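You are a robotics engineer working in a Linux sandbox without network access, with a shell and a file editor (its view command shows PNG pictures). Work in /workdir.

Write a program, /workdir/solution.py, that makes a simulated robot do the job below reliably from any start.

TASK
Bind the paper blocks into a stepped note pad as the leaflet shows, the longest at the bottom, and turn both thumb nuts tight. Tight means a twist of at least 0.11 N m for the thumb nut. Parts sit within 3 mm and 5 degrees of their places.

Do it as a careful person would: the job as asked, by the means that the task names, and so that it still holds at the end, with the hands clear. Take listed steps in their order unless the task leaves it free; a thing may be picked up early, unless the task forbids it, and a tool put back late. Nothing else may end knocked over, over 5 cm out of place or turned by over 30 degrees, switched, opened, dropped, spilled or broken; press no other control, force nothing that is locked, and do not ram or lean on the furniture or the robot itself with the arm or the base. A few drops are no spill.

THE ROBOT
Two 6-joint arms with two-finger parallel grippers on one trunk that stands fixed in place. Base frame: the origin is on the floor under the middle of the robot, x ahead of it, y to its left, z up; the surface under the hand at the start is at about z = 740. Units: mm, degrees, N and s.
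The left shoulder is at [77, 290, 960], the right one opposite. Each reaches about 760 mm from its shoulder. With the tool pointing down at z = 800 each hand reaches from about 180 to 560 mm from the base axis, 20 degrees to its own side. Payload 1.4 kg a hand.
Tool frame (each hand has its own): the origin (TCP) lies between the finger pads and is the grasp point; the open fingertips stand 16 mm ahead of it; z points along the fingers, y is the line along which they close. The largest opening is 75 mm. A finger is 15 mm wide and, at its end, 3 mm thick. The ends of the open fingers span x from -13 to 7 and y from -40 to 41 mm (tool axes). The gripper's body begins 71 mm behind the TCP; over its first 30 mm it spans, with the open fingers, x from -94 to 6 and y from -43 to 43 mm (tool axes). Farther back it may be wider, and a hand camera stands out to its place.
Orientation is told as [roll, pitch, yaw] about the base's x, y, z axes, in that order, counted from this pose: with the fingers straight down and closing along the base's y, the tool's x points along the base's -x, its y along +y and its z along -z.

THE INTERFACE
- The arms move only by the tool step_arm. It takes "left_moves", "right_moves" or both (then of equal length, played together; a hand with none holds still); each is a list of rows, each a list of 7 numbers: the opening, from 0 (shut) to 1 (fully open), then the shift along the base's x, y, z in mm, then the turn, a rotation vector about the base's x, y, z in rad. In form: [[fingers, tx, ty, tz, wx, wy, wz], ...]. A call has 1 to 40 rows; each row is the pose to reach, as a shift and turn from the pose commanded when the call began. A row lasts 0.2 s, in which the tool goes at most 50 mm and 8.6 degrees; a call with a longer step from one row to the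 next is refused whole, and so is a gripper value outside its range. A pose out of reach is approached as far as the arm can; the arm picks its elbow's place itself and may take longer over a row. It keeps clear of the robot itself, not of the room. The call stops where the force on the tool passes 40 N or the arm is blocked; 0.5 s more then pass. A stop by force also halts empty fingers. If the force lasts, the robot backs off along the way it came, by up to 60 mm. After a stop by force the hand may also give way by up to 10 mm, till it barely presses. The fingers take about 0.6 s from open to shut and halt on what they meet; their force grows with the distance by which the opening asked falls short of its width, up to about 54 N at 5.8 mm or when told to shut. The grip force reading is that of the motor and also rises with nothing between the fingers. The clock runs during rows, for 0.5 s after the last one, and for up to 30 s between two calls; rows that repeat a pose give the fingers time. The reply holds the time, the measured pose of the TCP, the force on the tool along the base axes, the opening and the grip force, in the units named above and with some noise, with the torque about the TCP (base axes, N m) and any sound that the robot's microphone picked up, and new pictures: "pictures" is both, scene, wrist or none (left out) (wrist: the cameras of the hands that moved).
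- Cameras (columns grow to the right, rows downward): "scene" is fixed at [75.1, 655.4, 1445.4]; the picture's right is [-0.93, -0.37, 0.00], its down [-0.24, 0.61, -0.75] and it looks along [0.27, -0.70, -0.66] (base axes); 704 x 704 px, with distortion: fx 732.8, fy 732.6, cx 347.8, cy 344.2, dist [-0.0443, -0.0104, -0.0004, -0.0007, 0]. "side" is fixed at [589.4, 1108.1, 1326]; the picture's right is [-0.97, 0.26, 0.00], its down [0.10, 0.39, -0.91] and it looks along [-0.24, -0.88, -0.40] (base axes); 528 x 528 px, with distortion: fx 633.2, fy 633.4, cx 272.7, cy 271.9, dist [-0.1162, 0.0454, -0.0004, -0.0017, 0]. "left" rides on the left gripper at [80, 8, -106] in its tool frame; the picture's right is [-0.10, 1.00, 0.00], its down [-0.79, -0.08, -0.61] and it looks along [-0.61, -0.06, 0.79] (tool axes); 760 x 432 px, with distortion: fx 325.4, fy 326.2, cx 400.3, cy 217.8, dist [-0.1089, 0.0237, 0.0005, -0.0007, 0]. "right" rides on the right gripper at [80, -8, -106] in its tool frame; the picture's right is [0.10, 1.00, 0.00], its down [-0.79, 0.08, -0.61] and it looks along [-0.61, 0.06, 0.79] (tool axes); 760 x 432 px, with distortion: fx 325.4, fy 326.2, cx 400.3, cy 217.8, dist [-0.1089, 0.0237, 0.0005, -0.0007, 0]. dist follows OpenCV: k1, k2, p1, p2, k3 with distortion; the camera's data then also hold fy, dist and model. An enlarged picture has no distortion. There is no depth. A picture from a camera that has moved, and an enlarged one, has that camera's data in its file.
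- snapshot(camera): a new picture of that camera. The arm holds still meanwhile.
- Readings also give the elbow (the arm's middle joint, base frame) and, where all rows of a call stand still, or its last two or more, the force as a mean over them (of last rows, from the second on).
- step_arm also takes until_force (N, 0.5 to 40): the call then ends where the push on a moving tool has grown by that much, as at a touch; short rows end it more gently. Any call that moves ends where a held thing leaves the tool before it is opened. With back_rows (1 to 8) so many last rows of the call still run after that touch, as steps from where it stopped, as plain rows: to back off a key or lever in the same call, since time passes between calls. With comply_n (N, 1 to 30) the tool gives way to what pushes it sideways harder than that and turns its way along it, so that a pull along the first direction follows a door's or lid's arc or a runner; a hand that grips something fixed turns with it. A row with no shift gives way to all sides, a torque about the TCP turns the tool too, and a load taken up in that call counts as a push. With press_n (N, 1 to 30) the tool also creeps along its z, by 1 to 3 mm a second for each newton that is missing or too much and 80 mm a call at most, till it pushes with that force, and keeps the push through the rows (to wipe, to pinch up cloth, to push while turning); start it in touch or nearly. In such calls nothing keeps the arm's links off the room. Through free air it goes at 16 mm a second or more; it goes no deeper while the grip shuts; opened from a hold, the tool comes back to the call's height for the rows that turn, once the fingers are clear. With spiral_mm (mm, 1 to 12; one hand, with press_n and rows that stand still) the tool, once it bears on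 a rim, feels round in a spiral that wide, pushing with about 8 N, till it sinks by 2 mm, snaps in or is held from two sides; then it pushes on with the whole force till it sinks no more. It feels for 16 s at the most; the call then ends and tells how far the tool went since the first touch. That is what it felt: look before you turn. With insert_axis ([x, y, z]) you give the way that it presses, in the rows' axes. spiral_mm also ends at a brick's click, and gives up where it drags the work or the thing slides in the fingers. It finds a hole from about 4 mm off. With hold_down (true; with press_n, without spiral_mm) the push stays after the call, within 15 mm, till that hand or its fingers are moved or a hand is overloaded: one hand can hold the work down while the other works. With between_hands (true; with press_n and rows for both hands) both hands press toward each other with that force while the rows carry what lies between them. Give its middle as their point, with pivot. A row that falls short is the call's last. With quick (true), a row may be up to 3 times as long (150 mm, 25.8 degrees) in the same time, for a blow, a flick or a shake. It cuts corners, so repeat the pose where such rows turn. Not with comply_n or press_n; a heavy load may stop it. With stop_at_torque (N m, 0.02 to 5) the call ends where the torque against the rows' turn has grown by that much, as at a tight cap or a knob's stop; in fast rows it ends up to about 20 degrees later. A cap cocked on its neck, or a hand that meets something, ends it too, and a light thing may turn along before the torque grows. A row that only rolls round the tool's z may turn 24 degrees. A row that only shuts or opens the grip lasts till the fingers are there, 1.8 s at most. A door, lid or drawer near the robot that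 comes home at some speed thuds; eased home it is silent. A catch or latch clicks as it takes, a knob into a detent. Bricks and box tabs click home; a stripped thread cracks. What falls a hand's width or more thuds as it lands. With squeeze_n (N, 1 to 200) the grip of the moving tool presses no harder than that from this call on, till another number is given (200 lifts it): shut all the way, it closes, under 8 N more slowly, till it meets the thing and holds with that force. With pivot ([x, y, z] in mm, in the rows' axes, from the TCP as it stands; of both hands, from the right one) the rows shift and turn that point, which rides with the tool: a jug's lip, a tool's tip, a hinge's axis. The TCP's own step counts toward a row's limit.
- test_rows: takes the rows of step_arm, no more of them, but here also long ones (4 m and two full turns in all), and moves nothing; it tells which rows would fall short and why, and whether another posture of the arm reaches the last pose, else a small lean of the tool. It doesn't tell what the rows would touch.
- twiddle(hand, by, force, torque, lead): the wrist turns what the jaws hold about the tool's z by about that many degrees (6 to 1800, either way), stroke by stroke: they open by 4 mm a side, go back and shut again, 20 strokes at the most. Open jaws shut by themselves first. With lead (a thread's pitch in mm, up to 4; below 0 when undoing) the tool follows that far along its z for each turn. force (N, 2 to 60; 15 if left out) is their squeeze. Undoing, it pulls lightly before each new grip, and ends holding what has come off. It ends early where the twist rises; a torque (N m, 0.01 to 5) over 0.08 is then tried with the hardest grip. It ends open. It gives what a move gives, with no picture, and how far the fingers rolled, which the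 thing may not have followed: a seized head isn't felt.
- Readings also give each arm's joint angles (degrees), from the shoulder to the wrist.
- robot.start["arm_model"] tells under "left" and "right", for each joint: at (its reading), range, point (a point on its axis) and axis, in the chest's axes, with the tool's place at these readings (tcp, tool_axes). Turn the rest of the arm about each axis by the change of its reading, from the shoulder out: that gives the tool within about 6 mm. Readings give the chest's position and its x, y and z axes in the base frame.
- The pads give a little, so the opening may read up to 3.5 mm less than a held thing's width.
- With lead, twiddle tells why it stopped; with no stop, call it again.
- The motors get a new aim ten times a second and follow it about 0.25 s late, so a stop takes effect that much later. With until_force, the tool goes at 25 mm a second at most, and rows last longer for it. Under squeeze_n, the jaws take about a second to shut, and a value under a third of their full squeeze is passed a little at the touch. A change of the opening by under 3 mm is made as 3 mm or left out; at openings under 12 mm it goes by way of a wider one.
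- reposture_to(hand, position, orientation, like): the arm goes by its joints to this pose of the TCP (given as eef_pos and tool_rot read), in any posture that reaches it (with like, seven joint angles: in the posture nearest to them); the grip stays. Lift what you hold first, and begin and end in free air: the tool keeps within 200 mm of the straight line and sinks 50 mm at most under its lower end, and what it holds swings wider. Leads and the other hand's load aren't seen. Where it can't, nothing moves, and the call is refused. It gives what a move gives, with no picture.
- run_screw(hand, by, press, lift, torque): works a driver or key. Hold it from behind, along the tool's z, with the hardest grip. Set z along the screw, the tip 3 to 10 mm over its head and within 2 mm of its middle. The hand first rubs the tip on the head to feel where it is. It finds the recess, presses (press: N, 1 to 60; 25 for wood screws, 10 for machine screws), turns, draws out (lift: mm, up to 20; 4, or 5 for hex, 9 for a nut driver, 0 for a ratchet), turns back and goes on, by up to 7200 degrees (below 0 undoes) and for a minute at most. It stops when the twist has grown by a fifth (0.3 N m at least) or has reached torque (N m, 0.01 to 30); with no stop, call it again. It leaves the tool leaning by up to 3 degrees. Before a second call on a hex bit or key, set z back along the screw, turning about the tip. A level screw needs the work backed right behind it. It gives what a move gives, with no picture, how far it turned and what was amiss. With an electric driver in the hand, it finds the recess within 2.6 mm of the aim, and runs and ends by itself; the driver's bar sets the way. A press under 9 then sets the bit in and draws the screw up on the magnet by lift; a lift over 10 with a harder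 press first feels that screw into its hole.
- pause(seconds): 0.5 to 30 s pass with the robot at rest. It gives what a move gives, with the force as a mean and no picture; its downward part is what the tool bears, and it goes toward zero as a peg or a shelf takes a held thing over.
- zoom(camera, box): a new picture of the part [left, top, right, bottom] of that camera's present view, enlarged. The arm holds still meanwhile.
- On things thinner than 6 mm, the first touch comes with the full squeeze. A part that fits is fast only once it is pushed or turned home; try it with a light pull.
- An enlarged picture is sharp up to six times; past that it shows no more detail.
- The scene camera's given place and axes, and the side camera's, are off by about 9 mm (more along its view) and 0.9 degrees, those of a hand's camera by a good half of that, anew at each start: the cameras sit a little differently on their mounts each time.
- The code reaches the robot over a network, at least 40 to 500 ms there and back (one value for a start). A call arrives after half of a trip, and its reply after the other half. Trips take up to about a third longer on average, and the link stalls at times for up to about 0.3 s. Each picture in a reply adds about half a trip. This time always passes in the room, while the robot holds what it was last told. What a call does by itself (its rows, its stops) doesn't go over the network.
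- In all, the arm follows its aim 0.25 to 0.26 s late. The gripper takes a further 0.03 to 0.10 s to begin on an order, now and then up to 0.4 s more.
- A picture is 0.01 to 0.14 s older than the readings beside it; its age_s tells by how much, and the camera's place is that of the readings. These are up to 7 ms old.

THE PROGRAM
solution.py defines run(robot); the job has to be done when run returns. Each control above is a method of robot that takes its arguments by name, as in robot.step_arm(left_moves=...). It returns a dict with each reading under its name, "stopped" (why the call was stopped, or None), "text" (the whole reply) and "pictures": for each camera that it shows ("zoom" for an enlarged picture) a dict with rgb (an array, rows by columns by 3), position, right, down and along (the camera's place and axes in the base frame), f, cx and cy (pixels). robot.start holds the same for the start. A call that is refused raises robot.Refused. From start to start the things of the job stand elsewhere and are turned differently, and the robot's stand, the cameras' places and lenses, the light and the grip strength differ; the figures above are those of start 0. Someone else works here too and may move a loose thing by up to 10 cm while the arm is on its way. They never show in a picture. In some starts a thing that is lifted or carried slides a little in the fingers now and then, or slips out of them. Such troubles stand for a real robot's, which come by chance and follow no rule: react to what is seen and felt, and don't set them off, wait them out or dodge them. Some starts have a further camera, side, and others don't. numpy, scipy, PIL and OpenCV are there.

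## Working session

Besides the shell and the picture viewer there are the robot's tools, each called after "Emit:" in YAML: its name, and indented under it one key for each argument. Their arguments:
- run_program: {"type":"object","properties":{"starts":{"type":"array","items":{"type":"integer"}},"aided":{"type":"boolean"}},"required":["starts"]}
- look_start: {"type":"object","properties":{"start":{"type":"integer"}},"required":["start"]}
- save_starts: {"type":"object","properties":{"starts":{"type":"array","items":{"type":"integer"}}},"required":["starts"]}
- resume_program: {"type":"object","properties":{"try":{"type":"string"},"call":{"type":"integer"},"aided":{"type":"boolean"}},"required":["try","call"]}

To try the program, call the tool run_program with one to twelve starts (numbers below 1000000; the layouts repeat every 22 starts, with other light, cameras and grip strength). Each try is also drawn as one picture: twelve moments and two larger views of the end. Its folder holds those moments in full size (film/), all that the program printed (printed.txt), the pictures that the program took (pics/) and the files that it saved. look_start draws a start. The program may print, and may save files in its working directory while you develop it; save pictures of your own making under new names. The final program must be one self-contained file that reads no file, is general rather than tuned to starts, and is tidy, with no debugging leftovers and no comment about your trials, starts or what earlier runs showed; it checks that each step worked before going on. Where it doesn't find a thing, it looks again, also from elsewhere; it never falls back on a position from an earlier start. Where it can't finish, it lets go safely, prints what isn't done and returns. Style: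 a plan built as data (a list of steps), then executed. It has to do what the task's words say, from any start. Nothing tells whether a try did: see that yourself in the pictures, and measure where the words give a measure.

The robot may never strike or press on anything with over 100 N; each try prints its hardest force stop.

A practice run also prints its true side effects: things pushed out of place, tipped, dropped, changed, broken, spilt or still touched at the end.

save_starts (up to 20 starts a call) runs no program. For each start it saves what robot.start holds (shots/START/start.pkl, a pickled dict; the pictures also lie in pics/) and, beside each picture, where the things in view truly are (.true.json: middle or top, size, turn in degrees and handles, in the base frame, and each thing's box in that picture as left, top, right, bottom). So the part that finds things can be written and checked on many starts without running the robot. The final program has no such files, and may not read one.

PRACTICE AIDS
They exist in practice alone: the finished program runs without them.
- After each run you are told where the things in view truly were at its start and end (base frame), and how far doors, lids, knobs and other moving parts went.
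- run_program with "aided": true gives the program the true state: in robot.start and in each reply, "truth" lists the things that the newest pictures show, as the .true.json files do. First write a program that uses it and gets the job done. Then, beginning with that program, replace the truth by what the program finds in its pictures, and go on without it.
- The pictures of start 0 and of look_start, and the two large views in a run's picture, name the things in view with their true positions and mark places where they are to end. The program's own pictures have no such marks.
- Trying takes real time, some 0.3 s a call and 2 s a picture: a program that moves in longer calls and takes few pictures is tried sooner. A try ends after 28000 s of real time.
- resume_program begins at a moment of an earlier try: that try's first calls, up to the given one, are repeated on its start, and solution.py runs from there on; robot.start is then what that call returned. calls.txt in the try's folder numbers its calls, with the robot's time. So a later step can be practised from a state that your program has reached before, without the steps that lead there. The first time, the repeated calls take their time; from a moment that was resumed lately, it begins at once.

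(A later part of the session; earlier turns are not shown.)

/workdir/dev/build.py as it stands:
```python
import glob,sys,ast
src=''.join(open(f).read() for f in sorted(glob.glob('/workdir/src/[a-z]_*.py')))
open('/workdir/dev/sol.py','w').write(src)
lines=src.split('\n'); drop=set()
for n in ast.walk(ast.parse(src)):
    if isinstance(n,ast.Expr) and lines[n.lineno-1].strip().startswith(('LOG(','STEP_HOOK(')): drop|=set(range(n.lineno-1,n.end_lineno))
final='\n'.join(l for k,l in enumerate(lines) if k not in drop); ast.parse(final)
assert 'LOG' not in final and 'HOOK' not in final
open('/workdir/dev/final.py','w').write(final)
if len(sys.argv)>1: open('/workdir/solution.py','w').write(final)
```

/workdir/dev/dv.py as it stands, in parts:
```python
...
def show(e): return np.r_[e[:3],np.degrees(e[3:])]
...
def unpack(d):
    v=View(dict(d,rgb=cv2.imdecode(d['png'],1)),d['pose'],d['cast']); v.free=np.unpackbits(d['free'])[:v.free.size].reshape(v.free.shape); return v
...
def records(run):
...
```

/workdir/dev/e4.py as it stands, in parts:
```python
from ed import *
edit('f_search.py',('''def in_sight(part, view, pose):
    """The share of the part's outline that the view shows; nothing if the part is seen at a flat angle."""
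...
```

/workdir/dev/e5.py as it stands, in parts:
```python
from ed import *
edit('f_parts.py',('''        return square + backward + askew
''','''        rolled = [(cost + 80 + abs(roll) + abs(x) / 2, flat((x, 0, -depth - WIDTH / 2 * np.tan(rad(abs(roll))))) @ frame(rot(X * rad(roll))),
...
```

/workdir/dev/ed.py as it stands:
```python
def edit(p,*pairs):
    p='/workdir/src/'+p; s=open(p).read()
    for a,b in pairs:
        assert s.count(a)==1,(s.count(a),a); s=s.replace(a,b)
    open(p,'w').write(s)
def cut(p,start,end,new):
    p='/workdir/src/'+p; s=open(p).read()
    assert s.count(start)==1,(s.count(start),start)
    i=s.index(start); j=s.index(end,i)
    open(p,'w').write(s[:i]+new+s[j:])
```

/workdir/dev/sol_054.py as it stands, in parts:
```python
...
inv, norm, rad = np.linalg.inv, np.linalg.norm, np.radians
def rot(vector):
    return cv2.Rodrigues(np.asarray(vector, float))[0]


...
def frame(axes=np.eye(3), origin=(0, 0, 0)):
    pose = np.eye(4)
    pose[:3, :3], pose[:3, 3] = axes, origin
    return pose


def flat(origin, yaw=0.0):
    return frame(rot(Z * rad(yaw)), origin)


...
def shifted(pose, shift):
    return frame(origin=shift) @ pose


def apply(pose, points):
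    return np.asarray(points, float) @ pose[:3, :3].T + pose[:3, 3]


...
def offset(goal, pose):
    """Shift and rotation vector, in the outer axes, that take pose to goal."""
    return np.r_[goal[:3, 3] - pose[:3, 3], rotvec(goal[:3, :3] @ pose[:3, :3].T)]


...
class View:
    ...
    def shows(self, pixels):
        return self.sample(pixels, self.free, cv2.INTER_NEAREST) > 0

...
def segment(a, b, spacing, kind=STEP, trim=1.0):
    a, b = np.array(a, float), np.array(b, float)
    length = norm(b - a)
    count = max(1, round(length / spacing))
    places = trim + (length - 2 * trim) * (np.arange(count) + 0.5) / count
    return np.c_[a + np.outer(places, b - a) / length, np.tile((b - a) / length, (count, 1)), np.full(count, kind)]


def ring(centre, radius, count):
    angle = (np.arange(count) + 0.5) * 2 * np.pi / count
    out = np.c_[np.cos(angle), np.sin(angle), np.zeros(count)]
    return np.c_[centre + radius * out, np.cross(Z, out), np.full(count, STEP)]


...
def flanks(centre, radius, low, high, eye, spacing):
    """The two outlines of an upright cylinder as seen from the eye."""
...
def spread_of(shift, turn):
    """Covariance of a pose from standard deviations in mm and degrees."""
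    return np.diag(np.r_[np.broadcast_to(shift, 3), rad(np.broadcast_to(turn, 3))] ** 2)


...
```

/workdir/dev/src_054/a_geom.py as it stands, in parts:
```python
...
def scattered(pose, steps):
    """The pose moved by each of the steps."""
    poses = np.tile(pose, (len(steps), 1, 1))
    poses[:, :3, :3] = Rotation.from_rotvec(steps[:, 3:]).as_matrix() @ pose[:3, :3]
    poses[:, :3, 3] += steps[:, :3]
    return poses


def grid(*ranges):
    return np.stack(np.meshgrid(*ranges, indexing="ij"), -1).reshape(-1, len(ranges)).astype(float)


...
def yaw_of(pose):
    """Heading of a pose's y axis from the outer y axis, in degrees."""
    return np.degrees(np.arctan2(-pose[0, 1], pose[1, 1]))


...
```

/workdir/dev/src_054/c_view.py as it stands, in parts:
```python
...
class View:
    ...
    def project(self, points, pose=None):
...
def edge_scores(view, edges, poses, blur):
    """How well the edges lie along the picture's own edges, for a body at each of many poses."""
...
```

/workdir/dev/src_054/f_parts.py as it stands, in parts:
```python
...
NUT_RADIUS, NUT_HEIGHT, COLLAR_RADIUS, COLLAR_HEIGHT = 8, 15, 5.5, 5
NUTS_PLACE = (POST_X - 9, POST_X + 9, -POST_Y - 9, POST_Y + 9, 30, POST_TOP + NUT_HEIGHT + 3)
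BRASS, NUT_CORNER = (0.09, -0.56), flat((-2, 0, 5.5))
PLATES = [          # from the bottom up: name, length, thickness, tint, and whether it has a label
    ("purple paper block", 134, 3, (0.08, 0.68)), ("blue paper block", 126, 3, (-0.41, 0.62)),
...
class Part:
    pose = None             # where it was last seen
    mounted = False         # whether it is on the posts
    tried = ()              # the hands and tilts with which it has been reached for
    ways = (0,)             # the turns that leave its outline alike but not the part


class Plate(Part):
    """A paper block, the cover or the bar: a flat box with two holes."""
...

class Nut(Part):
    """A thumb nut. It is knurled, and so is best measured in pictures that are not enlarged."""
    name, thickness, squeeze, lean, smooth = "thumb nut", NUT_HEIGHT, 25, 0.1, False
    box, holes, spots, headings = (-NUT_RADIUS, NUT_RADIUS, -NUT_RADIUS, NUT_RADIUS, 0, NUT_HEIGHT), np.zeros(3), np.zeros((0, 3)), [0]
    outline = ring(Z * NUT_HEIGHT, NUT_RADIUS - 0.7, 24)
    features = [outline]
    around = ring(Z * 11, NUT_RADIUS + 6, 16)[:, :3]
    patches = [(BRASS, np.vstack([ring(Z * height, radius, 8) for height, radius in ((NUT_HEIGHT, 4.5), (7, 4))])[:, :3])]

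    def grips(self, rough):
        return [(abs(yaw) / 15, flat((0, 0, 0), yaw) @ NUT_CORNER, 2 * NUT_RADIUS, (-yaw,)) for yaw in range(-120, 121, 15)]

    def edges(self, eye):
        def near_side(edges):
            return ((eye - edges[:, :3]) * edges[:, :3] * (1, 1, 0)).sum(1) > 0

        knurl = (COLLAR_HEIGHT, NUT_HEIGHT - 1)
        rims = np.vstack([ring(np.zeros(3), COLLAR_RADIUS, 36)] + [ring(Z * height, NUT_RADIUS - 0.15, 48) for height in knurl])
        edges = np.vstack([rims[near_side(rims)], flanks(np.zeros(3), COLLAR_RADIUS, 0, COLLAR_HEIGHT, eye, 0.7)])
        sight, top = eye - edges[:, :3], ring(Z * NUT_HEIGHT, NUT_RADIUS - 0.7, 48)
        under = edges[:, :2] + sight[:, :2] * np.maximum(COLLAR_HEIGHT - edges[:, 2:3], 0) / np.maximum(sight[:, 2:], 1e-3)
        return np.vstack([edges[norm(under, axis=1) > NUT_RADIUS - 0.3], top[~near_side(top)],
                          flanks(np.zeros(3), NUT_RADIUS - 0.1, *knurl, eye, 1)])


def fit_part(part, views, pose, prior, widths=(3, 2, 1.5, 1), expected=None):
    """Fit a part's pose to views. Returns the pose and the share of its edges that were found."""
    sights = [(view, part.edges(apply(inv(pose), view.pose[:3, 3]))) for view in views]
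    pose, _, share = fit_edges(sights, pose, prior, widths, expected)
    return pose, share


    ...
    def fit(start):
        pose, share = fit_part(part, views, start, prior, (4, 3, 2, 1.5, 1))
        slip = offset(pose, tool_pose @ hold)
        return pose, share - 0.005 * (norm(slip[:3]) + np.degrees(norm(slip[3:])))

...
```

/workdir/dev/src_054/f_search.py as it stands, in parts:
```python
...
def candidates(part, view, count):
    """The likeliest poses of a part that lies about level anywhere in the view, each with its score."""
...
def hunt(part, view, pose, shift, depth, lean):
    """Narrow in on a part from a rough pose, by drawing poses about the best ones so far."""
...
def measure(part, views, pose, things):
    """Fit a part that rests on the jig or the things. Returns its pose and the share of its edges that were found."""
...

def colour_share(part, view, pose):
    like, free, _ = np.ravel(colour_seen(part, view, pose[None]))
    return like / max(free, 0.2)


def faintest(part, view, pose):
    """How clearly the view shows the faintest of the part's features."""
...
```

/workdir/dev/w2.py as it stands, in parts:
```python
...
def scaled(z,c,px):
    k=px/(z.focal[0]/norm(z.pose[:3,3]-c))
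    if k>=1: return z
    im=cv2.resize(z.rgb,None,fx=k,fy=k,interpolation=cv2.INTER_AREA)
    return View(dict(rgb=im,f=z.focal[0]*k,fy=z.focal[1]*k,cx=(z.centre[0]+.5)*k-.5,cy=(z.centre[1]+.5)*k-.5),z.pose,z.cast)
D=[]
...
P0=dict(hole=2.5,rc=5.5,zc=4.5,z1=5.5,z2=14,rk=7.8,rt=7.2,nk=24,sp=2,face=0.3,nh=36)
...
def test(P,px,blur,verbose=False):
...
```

```bash
cd /workdir/dev; cat > w3.py <<'E'
from w2 import *
V=[dict(),dict(zc=4),dict(zc=5,z1=6),dict(z1=5,zc=4.99),dict(z1=6),dict(z2=13.5),dict(rk=7.6),dict(rt=6.9),dict(hole=2.3),dict(hole=2.7),dict(sp=3),dict(sp=1.2),dict(nh=20),dict(nh=60)]
for v in V[int(sys.argv[1])::2]: print(v,test({**P0,**v},3.2,0.7),flush=True)
E
(OMP_NUM_THREADS=1 python3 w3.py 0 > /tmp/a.txt &  OMP_NUM_THREADS=1 python3 w3.py 1 > /tmp/b.txt; wait); cat /tmp/a.txt /tmp/b.txt
```

```text
{} [1.1  1.13 1.21 1.26 1.39 1.55]
{'zc': 5, 'z1': 6} [1.   1.13 1.17 1.2  1.26 1.5 ]
{'z1': 6} [1.04 1.09 1.16 1.23 1.3  1.55]
{'rk': 7.6} [1.11 1.14 1.16 1.22 1.38 1.51]
{'hole': 2.3} [1.11 1.11 1.15 1.2  1.35 1.55]
{'sp': 3} [0.83 0.99 1.06 1.18 1.26 1.41]
{'nh': 20} [1.02 1.11 1.18 1.22 1.35 1.52]
{'zc': 4} [1.12 1.16 1.2  1.24 1.35 1.6 ]
{'z1': 5, 'zc': 4.99} [1.08 1.13 1.16 1.22 1.38 1.56]
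{'z2': 13.5} [1.01 1.07 1.16 1.23 1.29 1.51]
{'rt': 6.9} [1.11 1.21 1.27 1.33 1.45 1.59]
{'hole': 2.7} [1.1  1.15 1.22 1.28 1.39 1.57]
{'sp': 1.2} [1.14 1.2  1.22 1.26 1.44 1.61]
{'nh': 60} [1.1  1.19 1.22 1.24 1.35 1.56]
```

```bash
cd /workdir/dev; cat > /tmp/e.py <<'E'
import sys; sys.path.insert(0,'/workdir/dev')
from ed import *
edit('f_parts.py',
('''BRASS, NUT_CORNER = (0.09, -0.56), flat((-2, 0, 5.5))
''','''NUT_PROFILE = np.array([(2.6, 0, 0), (5.5, 0, 0), (5.5, 0, 4), (7.85, 0, 5), (7.85, 0, 14), (7.0, 0, 15)])
BRASS, NUT_CORNER, FALLEN_CORNER = (0.09, -0.56), flat((-2, 0, 5.5)), flat((-2, 0, 1.5))
'''),
('''    ways = (0,)             # the turns that leave its outline alike but not the part
''','''    ways = (0,)             # the turns that leave its outline alike but not the part
    shaken = False          # whether it may have fallen over
    tumble = 0              # by how many degrees it has; its frame stays upright all the same
'''))
cut('f_parts.py','class Nut(Part):','def fit_part','''def tumbled(angle):
    """The frame that a nut's shape is given in, when it has fallen over by this angle about the y axis."""
    pose = frame(rot(-Y * rad(angle))) @ frame(origin=-Z * NUT_HEIGHT / 2)
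    return shifted(pose, -Z * apply(pose, np.r_[NUT_PROFILE, NUT_PROFILE * (-1, 1, 1)])[:, 2].min())


class Nut(Part):
    """A thumb nut. It is knurled, and so is best measured in pictures that are not enlarged."""
    name, thickness, squeeze, lean, smooth = "thumb nut", NUT_HEIGHT, 25, 0.1, False
    box, holes, spots, headings = (-NUT_RADIUS, NUT_RADIUS, -NUT_RADIUS, NUT_RADIUS, 0, NUT_HEIGHT), np.zeros(3), np.zeros((0, 3)), [0]
    outline = ring(Z * NUT_HEIGHT, NUT_RADIUS - 0.7, 24)
    features = [outline]
    around = ring(Z * 11, NUT_RADIUS + 6, 16)[:, :3]
    patches = [(BRASS, np.vstack([ring(Z * height, radius, 8) for height, radius in ((NUT_HEIGHT, 4.5), (7, 4))])[:, :3])]

    def grips(self, rough):
        yaws = range(-120, 121, 15) if self.tumble != 90 else (0, 180, 90, -90) if rough else (0, 180)
        corner = FALLEN_CORNER if self.tumble else NUT_CORNER
        return [(abs(yaw) / 15 + 5 * lift, flat(Z * lift, yaw) @ corner, 2 * NUT_RADIUS, (-yaw,))
                for yaw in yaws for lift in (0, 4) if rough or not lift]

    def edges(self, eye, fine=False):
        """fine: with the knurl and all else that only an enlarged picture shows."""
        shape = tumbled(self.tumble)
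        eye, (radii, _, heights) = apply(inv(shape), eye), NUT_PROFILE.T
        lines = [ring(Z * height, radius, 48 if height > 4 else 36) for radius, height in zip(radii, heights)]
        if fine:
            lines += [segment(at + Z * 6, at + Z * 13.5, 1.5) for at in lines[3][::2, :3] * (1, 1, 0) if at @ eye > 2.4 * norm(eye)]
        else:
            lines[2], lines[5] = lines[2][:0], ring(Z * NUT_HEIGHT, NUT_RADIUS - 0.7, 48)
            lines[5] = lines[5][lines[5][:, :2] @ eye[:2] < 53]
        edges = np.vstack(lines + [flanks(np.zeros(3), radii[k], *heights[k:k + 2], eye, 0.85) for k in (1, 3)])
        rays = edges[:, None, :3] + np.outer(np.arange(0.5, 20, 0.5), eye / norm(eye))
        inside = norm(rays[..., :2], axis=2) < np.interp(rays[..., 2], heights[1:], radii[1:], 0, 0) - 0.15
        edges = edges[~inside.any(1)]
        return np.c_[apply(shape, edges[:, :3]), edges[:, 3:6] @ shape[:3, :3].T, edges[:, 6]]


''')
E
python3 /tmp/e.py; python3 build.py; cat > w4.py <<'E'
from dv import *
import sol_054 as old
sol.LOG=lambda *a:None
out={}
for r in records('053'):
    if r[3]!='thumb nut' or r[5] is None: continue
    if r[2]=='identify' and not r[6][0]: continue
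    vs=[unpack(v) for v in r[4]]; res=[]
    for nut in (old.Nut(),Nut()):
        pr=spread_of((0.7,0.7,2),0.3) if r[2]=='nut' else spread_of((2,2,0.1),0.2) if r[2]!='inspect' else spread_of((3,0.6,3),(1.2,5,1.2))
        res.append(fit_part(nut,vs,r[5],pr))
    out.setdefault(r[2],[]).append(np.r_[show(offset(res[1][0],res[0][0]))[:5],res[0][1],res[1][1]])
for k,v in out.items():
    v=np.array(v); print(k,len(v),'mean',v.mean(0),'sd',v.std(0),'min',v.min(0),'max',v.max(0),sep='\n  ')
E
time python3 w4.py
```

```text
identify
  52
  mean
  [-0.04 -0.08  0.   -0.   -0.    0.75  0.75]
  sd
  [0.13 0.1  0.   0.   0.   0.06 0.06]
  min
  [-0.59 -0.32 -0.   -0.01 -0.01  0.62  0.57]
  max
  [0.18 0.14 0.01 0.01 0.   0.84 0.84]
down
  31
  mean
  [ 0.05  0.02  0.   -0.   -0.    0.72  0.71]
  sd
  [0.04 0.07 0.   0.01 0.   0.1  0.09]
  min
  [-0.04 -0.32 -0.   -0.01 -0.01  0.38  0.38]
  max
  [0.13 0.11 0.01 0.01 0.   0.83 0.83]
inspect
  72
  mean
  [-0.08 -0.05  0.11  0.03 -0.06  0.79  0.77]
  sd
  [0.1  0.18 0.25 0.12 0.06 0.03 0.03]
  min
  [-0.55 -0.9  -0.02 -0.16 -0.36  0.72  0.69]
  max
  [0.06 0.09 1.27 0.5  0.03 0.84 0.84]
nut
  235
  mean
  [-0.08  0.02  0.09 -0.   -0.01  0.78  0.77]
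  sd
  [0.06 0.06 0.06 0.01 0.01 0.04 0.04]
  min
  [-0.24 -0.14 -0.04 -0.02 -0.03  0.65  0.64]
  max
  [0.1  0.16 0.38 0.03 0.02 0.85 0.84]
real	0m20.686s
user	0m18.939s
sys	0m1.597s
```

```bash
cd /workdir/dev; cat > /tmp/e.py <<'E'
import sys; sys.path.insert(0,'/workdir/dev')
from ed import *
cut('f_parts.py','    def edges(self, eye, fine=False):','def fit_part','''    def rims_and_ridges(self, eye):
        """All that an enlarged picture shows of it, whichever way up it lies."""
        shape = tumbled(self.tumble)
        eye, (radii, _, heights) = apply(inv(shape), eye), NUT_PROFILE.T
        lines = [ring(Z * height, radius, 44) for radius, height in zip(radii, heights)]
        lines += [flanks(np.zeros(3), radii[k], *heights[k:k + 2], eye, 0.85) for k in (1, 3)]
        lines += [segment(at, at + Z * 7.5, 1.5) for at in ring(Z * 6, radii[3], 24)[:, :3] if at[:2] @ eye[:2] > 2.4 * norm(eye)]
        edges = np.vstack(lines)
        rays = edges[:, None, :3] + np.outer(np.arange(0.5, 20, 0.5), eye / norm(eye))
        edges = edges[(norm(rays[..., :2], axis=2) > np.interp(rays[..., 2], heights[1:], radii[1:], 0, 0) - 0.15).all(1)]
        return np.c_[apply(shape, edges[:, :3]), edges[:, 3:6] @ shape[:3, :3].T, edges[:, 6]]

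    def edges(self, eye):
        def near_side(edges):
            return ((eye - edges[:, :3]) * edges[:, :3] * (1, 1, 0)).sum(1) > 0

        if self.tumble:
            return self.rims_and_ridges(eye)
        knurl = (COLLAR_HEIGHT, NUT_HEIGHT - 1)
        rims = np.vstack([ring(np.zeros(3), COLLAR_RADIUS, 36)] + [ring(Z * height, NUT_RADIUS - 0.15, 48) for height in knurl])
        edges = np.vstack([rims[near_side(rims)], flanks(np.zeros(3), COLLAR_RADIUS, 0, COLLAR_HEIGHT, eye, 0.7)])
        sight, top = eye - edges[:, :3], ring(Z * NUT_HEIGHT, NUT_RADIUS - 0.7, 48)
        under = edges[:, :2] + sight[:, :2] * np.maximum(COLLAR_HEIGHT - edges[:, 2:3], 0) / np.maximum(sight[:, 2:], 1e-3)
        return np.vstack([edges[norm(under, axis=1) > NUT_RADIUS - 0.3], top[~near_side(top)],
                          flanks(np.zeros(3), NUT_RADIUS - 0.1, *knurl, eye, 1)])


''')
edit('f_search.py',('''def colour_share(part, view, pose):
''','''def way_up(nut, view, pose):
    """Note which way up a nut lies about this pose in an enlarged view. Returns its pose and how clearly it shows."""
    steps, fits = grid(*[np.arange(-5, 5.1, 0.5)] * 2, *[[0]] * 4), []
    for nut.tumble, heading in [(0, 0), (180, 0), *product([90], range(0, 360, 15))]:
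        turned = flat(pose[:3, 3], heading)
        poses = scattered(turned, steps)
        scores = edge_scores(view, nut.rims_and_ridges(apply(inv(turned), view.pose[:3, 3])), poses, 0.7)
        fits.append((nut.tumble, poses[scores.argmax()], scores.max()))
    nut.tumble, pose, clearness = max(fits, key=lambda fit: fit[2])
    return pose, clearness


def colour_share(part, view, pose):
'''))
E
python3 /tmp/e.py; python3 build.py; cat > w5.py <<'E'
from w2 import *
for run,n,v,z,c,t in D[int(sys.argv[1])::2]:
    nut=Nut(); cs=candidates(nut,v,4); res=''
    ok=[(k,s,g) for k,(s,g) in enumerate(cs) if norm(v.project(apply(g,Z*8))-v.project(c+Z*8))<15]
    if not ok: print(run,n,t['tilt'],'NO CAND'); continue
    k,s,g=ok[0]; p=hunt(nut,v,g,2,8,0.1); col0=colour_share(nut,v,p); zz=scaled(z,c,3.2)
    p2,cl=way_up(nut,zz,p); p3,share=measure(nut,[v],p2,[]);
    print(run,n,t['tilt'],'cand %d %.2f col %.2f'%(k,s,col0),'moved',(p2-p)[:2,3],'| %d %.0f clear %.2f share %.2f col %.2f marks %.2f'%(nut.tumble,yaw_of(p3),cl,share,colour_share(nut,v,p3),faintest(nut,v,p3)),'err',p3[:3,3]-c,'' if abs(nut.tumble-t['tilt'])<20 else 'BAD')
E
(OMP_NUM_THREADS=1 python3 w5.py 0 > /tmp/a.txt &  OMP_NUM_THREADS=1 python3 w5.py 1 > /tmp/b.txt; wait); cat /tmp/a.txt /tmp/b.txt | sort
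```

```text
055_start177 10 90 cand 0 1.90 col 0.86 moved [2.5 4.5] | 90 92 clear 0.33 share 0.77 col 0.70 marks 0.26 err [-4.23  1.34  7.64] 
055_start177 8 90 cand 0 1.95 col 0.92 moved [2.  0.5] | 90 -90 clear 0.39 share 0.71 col 0.86 marks 0.37 err [-12.44  -0.33  19.27] 
055_start177 9 90 cand 0 1.68 col 0.58 moved [5.  1.5] | 90 -77 clear 0.33 share 0.59 col 0.60 marks 0.22 err [-15.72   2.46  23.96] 
056_start179 10 180 cand 0 2.03 col 0.89 moved [0. 0.] | 0 -0 clear 0.40 share 0.64 col 0.78 marks 0.58 err [-3.22 -1.98  7.21] BAD
056_start179 5 0 cand 0 1.88 col 0.95 moved [2. 0.] | 0 -0 clear 0.38 share 0.70 col 0.97 marks 0.44 err [-0.1  -0.64  2.78] 
056_start179 6 0 cand 0 1.84 col 0.99 moved [ 0.  -0.5] | 0 -0 clear 0.33 share 0.55 col 0.99 marks 0.38 err [  7.69   0.1  -15.64] 
056_start179 7 0 cand 0 1.73 col 0.98 moved [0. 0.] | 0 0 clear 0.39 share 0.72 col 0.97 marks 0.39 err [ 2.54  1.48 -6.8 ] 
056_start179 8 180 cand 0 2.05 col 0.73 moved [ 1.  -0.5] | 0 0 clear 0.48 share 0.79 col 0.77 marks 0.61 err [-6.48 -0.09 14.95] BAD
056_start179 9 180 cand 0 2.06 col 0.80 moved [0.5 0.5] | 0 0 clear 0.41 share 0.66 col 0.81 marks 0.49 err [-5.08 -0.19 10.71] BAD
057_start0 23 11 cand 0 1.87 col 0.76 moved [2. 1.] | 0 0 clear 0.37 share 0.56 col 0.66 marks -0.06 err [-2.03 -0.64  9.64] 
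057_start0 24 11 cand 0 1.68 col 0.82 moved [ 0.5 -1. ] | 0 -0 clear 0.36 share 0.68 col 0.88 marks 0.47 err [-3.84  1.39  6.71] 
057_start0 25 11 cand 0 2.13 col 0.72 moved [ 1.5 -3.5] | 90 -94 clear 0.32 share 0.51 col 0.52 marks -0.01 err [-4.62 -6.57  5.59] BAD
057_start0 26 85 cand 1 1.42 col 0.88 moved [0.  0.5] | 0 -0 clear 0.29 share 0.70 col 0.83 marks 0.12 err [  3.78   0.87 -13.69] BAD
057_start0 27 85 cand 0 1.42 col 0.84 moved [0.5 2.5] | 0 -0 clear 0.41 share 0.74 col 0.74 marks 0.36 err [  8.05  -3.23 -22.61] BAD
057_start0 28 85 cand 0 1.51 col 0.92 moved [-0.5  3.5] | 0 0 clear 0.31 share 0.46 col 0.82 marks 0.35 err [ 10.31   2.63 -14.43] BAD
057_start1 28 90 cand 0 1.70 col 0.73 moved [4.5 0. ] | 90 15 clear 0.26 share 0.62 col 0.67 marks 0.14 err [-8.13  4.18 28.14] 
057_start1 29 90 cand 1 1.53 col 0.69 moved [0. 0.] | 0 -0 clear 0.23 share 0.60 col 0.66 marks 0.25 err [-19.74   1.72  48.7 ] BAD
057_start1 30 90 cand 2 1.33 col 0.81 moved [-3.5 -1. ] | 90 -178 clear 0.32 share 0.81 col 0.66 marks 0.21 err [ 1.58 -0.66 -2.39] 
057_start1 31 85 cand 1 1.46 col 0.92 moved [0. 1.] | 90 42 clear 0.39 share 0.77 col 0.85 marks 0.29 err [ 24.4    8.31 -39.43] 
057_start1 32 85 cand 0 1.66 col 0.77 moved [3.5 1.5] | 90 41 clear 0.30 share 0.61 col 0.61 marks 0.37 err [ 11.59  -1.23 -23.5 ] 
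057_start1 33 85 cand 0 1.58 col 0.79 moved [-2.   2.5] | 90 42 clear 0.36 share 0.61 col 0.52 marks 0.25 err [  9.7    5.57 -13.34] 
057_start11 33 90 cand 0 1.31 col 0.74 moved [3.  1.5] | 90 60 clear 0.30 share 0.66 col 0.47 marks 0.20 err [ 13.42   3.   -27.37] 
057_start11 34 90 cand 0 1.53 col 0.86 moved [4. 2.] | 90 49 clear 0.33 share 0.64 col 0.84 marks 0.16 err [ 40.12  -3.85 -54.37] 
057_start11 35 90 cand 1 1.30 col 0.62 moved [ 5.  -2.5] | 90 -121 clear 0.35 share 0.67 col 0.45 marks 0.34 err [ 19.77  -4.62 -33.77] 
057_start11 36 90 cand 0 2.04 col 0.96 moved [0.5 0. ] | 0 0 clear 0.40 share 0.77 col 0.93 marks 0.49 err [-8.54 -0.83 25.04] BAD
057_start11 37 90 cand 0 2.03 col 0.92 moved [1. 0.] | 0 0 clear 0.43 share 0.79 col 0.92 marks 0.44 err [-5.1   0.08 11.42] BAD
057_start11 38 90 cand 0 1.92 col 0.71 moved [ 0.  -0.5] | 0 0 clear 0.28 share 0.52 col 0.83 marks 0.16 err [ 22.41  -9.37 -52.65] BAD
057_start12 28 90 cand 0 1.87 col 0.84 moved [-3.   1.5] | 90 180 clear 0.37 share 0.68 col 0.65 marks 0.39 err [ 15.03  -3.72 -18.14] 
057_start12 29 90 cand 0 1.87 col 0.72 moved [ 0.5 -0.5] | 0 0 clear 0.30 share 0.64 col 0.82 marks 0.40 err [-5.46  1.12  8.58] BAD
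057_start12 30 90 cand 0 1.81 col 0.83 moved [0.5 1. ] | 0 0 clear 0.31 share 0.52 col 0.79 marks 0.31 err [-1.42 -2.52 -0.92] BAD
057_start12 31 90 cand 0 1.73 col 0.65 moved [ 1.5 -1.5] | 90 -102 clear 0.38 share 0.69 col 0.60 marks 0.23 err [-8.5   1.05 15.16] 
057_start12 32 90 cand 0 1.53 col 0.57 moved [4.5 1. ] | 90 -95 clear 0.37 share 0.62 col 0.43 marks 0.15 err [-1.81 -2.57 14.23] 
057_start12 33 90 cand 0 1.49 col 0.64 moved [3.5 4. ] | 90 74 clear 0.37 share 0.75 col 0.53 marks 0.11 err [ 27.53  14.79 -40.82] 
057_start13 27 0 cand 0 1.95 col 0.97 moved [0. 1.] | 0 -0 clear 0.41 share 0.72 col 0.98 marks 0.53 err [ 1.37  0.37 -2.24] 
057_start13 28 0 cand 0 1.98 col 0.98 moved [0.  0.5] | 0 0 clear 0.48 share 0.67 col 0.98 marks 0.48 err [ 0.57 -0.85  0.54] 
057_start13 29 0 cand 0 2.08 col 0.87 moved [0.5 1. ] | 0 0 clear 0.60 share 0.61 col 0.85 marks 0.56 err [ 0.36 -0.24  0.48] 
057_start13 30 90 cand 1 1.67 col 0.79 moved [-0.5 -4. ] | 90 -13 clear 0.38 share 0.58 col 0.79 marks 0.26 err [ 26.19  -7.25 -38.81] 
057_start13 31 90 cand 1 1.44 col 0.76 moved [5. 1.] | 90 -11 clear 0.32 share 0.60 col 0.67 marks 0.11 err [-4.61 -4.4  20.1 ] 
057_start13 32 90 cand 1 1.30 col 0.88 moved [-4.  4.] | 90 -177 clear 0.30 share 0.49 col 0.22 marks 0.26 err [ 16.34   2.61 -25.82] 
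057_start2 41 90 cand 1 1.53 col 0.75 moved [1. 1.] | 90 -135 clear 0.37 share 0.75 col 0.72 marks 0.29 err [-4.23 -1.48  9.93] 
057_start2 42 90 cand 0 1.88 col 0.88 moved [ 0. -4.] | 90 -138 clear 0.44 share 0.70 col 0.80 marks 0.26 err [-0.2  -0.12 -0.44] 
057_start2 43 90 cand 1 1.61 col 0.91 moved [-1.  3.] | 90 32 clear 0.34 share 0.65 col 0.71 marks 0.14 err [ 7.1   1.89 -3.57] 
057_start2 44 90 cand 0 1.78 col 0.88 moved [0.5 1.5] | 0 0 clear 0.29 share 0.73 col 0.88 marks 0.29 err [-11.3    3.04  32.87] BAD
057_start2 45 90 cand 0 1.63 col 0.87 moved [5. 2.] | 90 14 clear 0.28 share 0.57 col 0.77 marks 0.07 err [-6.33 -3.93 21.95] 
057_start2 46 90 cand 0 1.69 col 0.83 moved [4.5 4. ] | 90 14 clear 0.35 share 0.72 col 0.88 marks 0.07 err [-2.36 -3.38  8.12] 
057_start4 23 180 cand 1 1.59 col 0.82 moved [-3.   1.5] | 0 -0 clear 0.38 share 0.62 col 0.72 marks 0.26 err [ 14.02   1.06 -27.16] BAD
057_start4 24 180 cand 2 1.37 col 0.81 moved [2.5 0. ] | 180 -1 clear 0.58 share 0.64 col 0.83 marks 0.27 err [0.63 0.39 0.46] 
057_start4 25 180 cand 0 1.56 col 0.82 moved [-2.5 -2. ] | 90 -113 clear 0.32 share 0.45 col 0.72 marks 0.46 err [ 18.31  -9.51 -32.96] BAD
057_start4 26 90 cand 0 1.71 col 0.83 moved [ 4.  -0.5] | 90 -2 clear 0.26 share 0.64 col 0.66 marks 0.13 err [-4.07  4.95 27.38] 
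057_start4 27 90 cand 0 1.67 col 0.92 moved [1. 1.] | 0 0 clear 0.34 share 0.78 col 0.82 marks 0.24 err [-5.89 -1.69  9.44] BAD
057_start4 28 90 cand 1 1.42 col 0.66 moved [5.  1.5] | 90 1 clear 0.29 share 0.49 col 0.61 marks 0.11 err [ 3.85 -0.82  0.78] 
057_start5 25 90 cand 0 1.74 col 0.89 moved [0. 0.] | 0 -0 clear 0.29 share 0.68 col 0.82 marks 0.36 err [-8.34  0.71 18.12] BAD
057_start5 26 90 cand 1 1.60 col 0.83 moved [-0.5  0.5] | 0 -0 clear 0.27 share 0.70 col 0.77 marks 0.38 err [-10.3    1.53  20.61] BAD
057_start5 27 90 cand 1 1.49 col 0.60 moved [ 5.  -1.5] | 90 -33 clear 0.31 share 0.65 col 0.48 marks 0.18 err [-3.9  -0.95  6.36] 
057_start5 28 90 cand 0 2.19 col 0.93 moved [ 0.5 -0.5] | 90 -17 clear 0.49 share 0.62 col 0.90 marks 0.52 err [-0.04  0.55  0.47] 
057_start5 29 90 cand 0 1.96 col 0.75 moved [1.5 1.5] | 90 -17 clear 0.40 share 0.67 col 0.81 marks 0.45 err [-1.77  0.69  3.34] 
057_start5 30 90 cand 0 1.83 col 0.85 moved [1.5 1.5] | 90 -18 clear 0.50 share 0.70 col 0.76 marks 0.27 err [0.47 0.27 0.29] 
057_start6 23 180 cand 0 2.01 col 0.72 moved [ 2.5 -1. ] | 180 -1 clear 0.47 share 0.70 col 0.67 marks 0.45 err [-4.64  0.58  9.59] 
057_start6 24 180 cand 1 1.65 col 0.70 moved [4.  0.5] | 180 1 clear 0.38 share 0.75 col 0.67 marks 0.30 err [-2.28 -1.1   5.72] 
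057_start6 25 180 cand 0 1.70 col 0.70 moved [ 4.5 -2. ] | 180 -0 clear 0.43 share 0.70 col 0.69 marks 0.22 err [-0.17 -0.34  1.39] 
057_start6 26 90 cand 0 1.83 col 0.86 moved [2. 1.] | 90 -169 clear 0.33 share 0.64 col 0.90 marks 0.40 err [-8.69 -4.47 19.03] 
057_start6 27 90 cand 1 1.77 col 0.84 moved [4.  2.5] | 180 -0 clear 0.24 share 0.55 col 0.56 marks 0.22 err [-4.27 -1.93 29.58] BAD
057_start6 28 90 cand 1 1.57 col 0.85 moved [-2.  4.] | 90 13 clear 0.34 share 0.61 col 0.73 marks 0.36 err [ 23.98  -6.41 -39.37] 
057_start7 28 90 cand 1 1.49 col 0.83 moved [2.  4.5] | 90 93 clear 0.33 share 0.77 col 0.64 marks 0.18 err [  6.25  -3.97 -18.69] 
057_start7 29 90 cand 1 1.56 col 0.74 moved [ 1.  -0.5] | 90 91 clear 0.26 share 0.77 col 0.74 marks 0.32 err [-3.01  1.07 16.69] 
057_start7 30 90 cand 2 1.20 col 0.70 moved [ 0.  -4.5] | 90 -99 clear 0.22 share 0.66 col 0.22 marks -0.01 err [ 11.52  -8.92 -17.22] 
057_start7 31 0 cand 0 1.93 col 0.95 moved [0.  0.5] | 0 0 clear 0.51 share 0.76 col 0.95 marks 0.50 err [0.48 0.54 0.56] 
057_start7 32 0 cand 0 2.23 col 0.88 moved [1.  0.5] | 0 0 clear 0.45 share 0.80 col 0.91 marks 0.61 err [0.2  0.64 0.61] 
057_start7 33 0 cand 0 1.92 col 0.74 moved [1.5 0. ] | 0 0 clear 0.44 share 0.79 col 0.81 marks 0.48 err [0.03 0.36 0.53] 
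057_start8 24 0 cand 0 1.77 col 0.95 moved [0.5 0.5] | 0 0 clear 0.55 share 0.75 col 0.95 marks 0.45 err [0.43 0.5  0.5 ] 
057_start8 25 0 cand 0 1.93 col 0.86 moved [1.  0.5] | 0 0 clear 0.46 share 0.75 col 0.88 marks 0.46 err [0.65 0.79 0.51] 
057_start8 26 0 cand 0 2.19 col 0.79 moved [1.5 0. ] | 0 0 clear 0.41 share 0.78 col 0.89 marks 0.56 err [0.28 0.53 0.52] 
057_start8 27 135 cand 2 1.35 col 0.70 moved [3.5 0.5] | 0 -0 clear 0.40 share 0.71 col 0.59 marks 0.23 err [ 1.39 -0.38 -3.43] BAD
057_start8 28 135 cand 1 1.57 col 0.62 moved [ 3.5 -0.5] | 0 0 clear 0.35 share 0.69 col 0.63 marks 0.32 err [ 1.   -1.04 -3.57] BAD
057_start8 29 135 cand 2 1.38 col 0.68 moved [1.  0.5] | 0 0 clear 0.24 share 0.63 col 0.73 marks 0.25 err [-1.61  1.46  2.08] BAD
057_start9 24 90 cand 0 1.70 col 0.47 moved [3. 2.] | 90 130 clear 0.30 share 0.67 col 0.58 marks 0.25 err [-19.15  -1.92  22.41] 
057_start9 25 90 cand 0 1.95 col 0.76 moved [2.  0.5] | 90 124 clear 0.38 share 0.72 col 0.76 marks 0.36 err [-3.6  -0.23  5.09] 
057_start9 26 90 cand 0 1.67 col 0.72 moved [3. 2.] | 90 125 clear 0.39 share 0.67 col 0.59 marks 0.22 err [ 1.14  1.25 -3.54] 
057_start9 27 90 cand 1 1.33 col 0.96 moved [0.5 4.5] | 90 87 clear 0.30 share 0.67 col 0.77 marks 0.10 err [ 21.17 -12.15 -49.89] 
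057_start9 28 90 cand 0 1.66 col 0.91 moved [1. 4.] | 90 90 clear 0.30 share 0.68 col 0.74 marks 0.18 err [ 14.14  -4.48 -25.01] 
057_start9 29 90 cand 0 1.68 col 0.79 moved [2. 0.] | 90 88 clear 0.40 share 0.71 col 0.50 marks 0.33 err [-0.16 -0.37 -0.49] 
```

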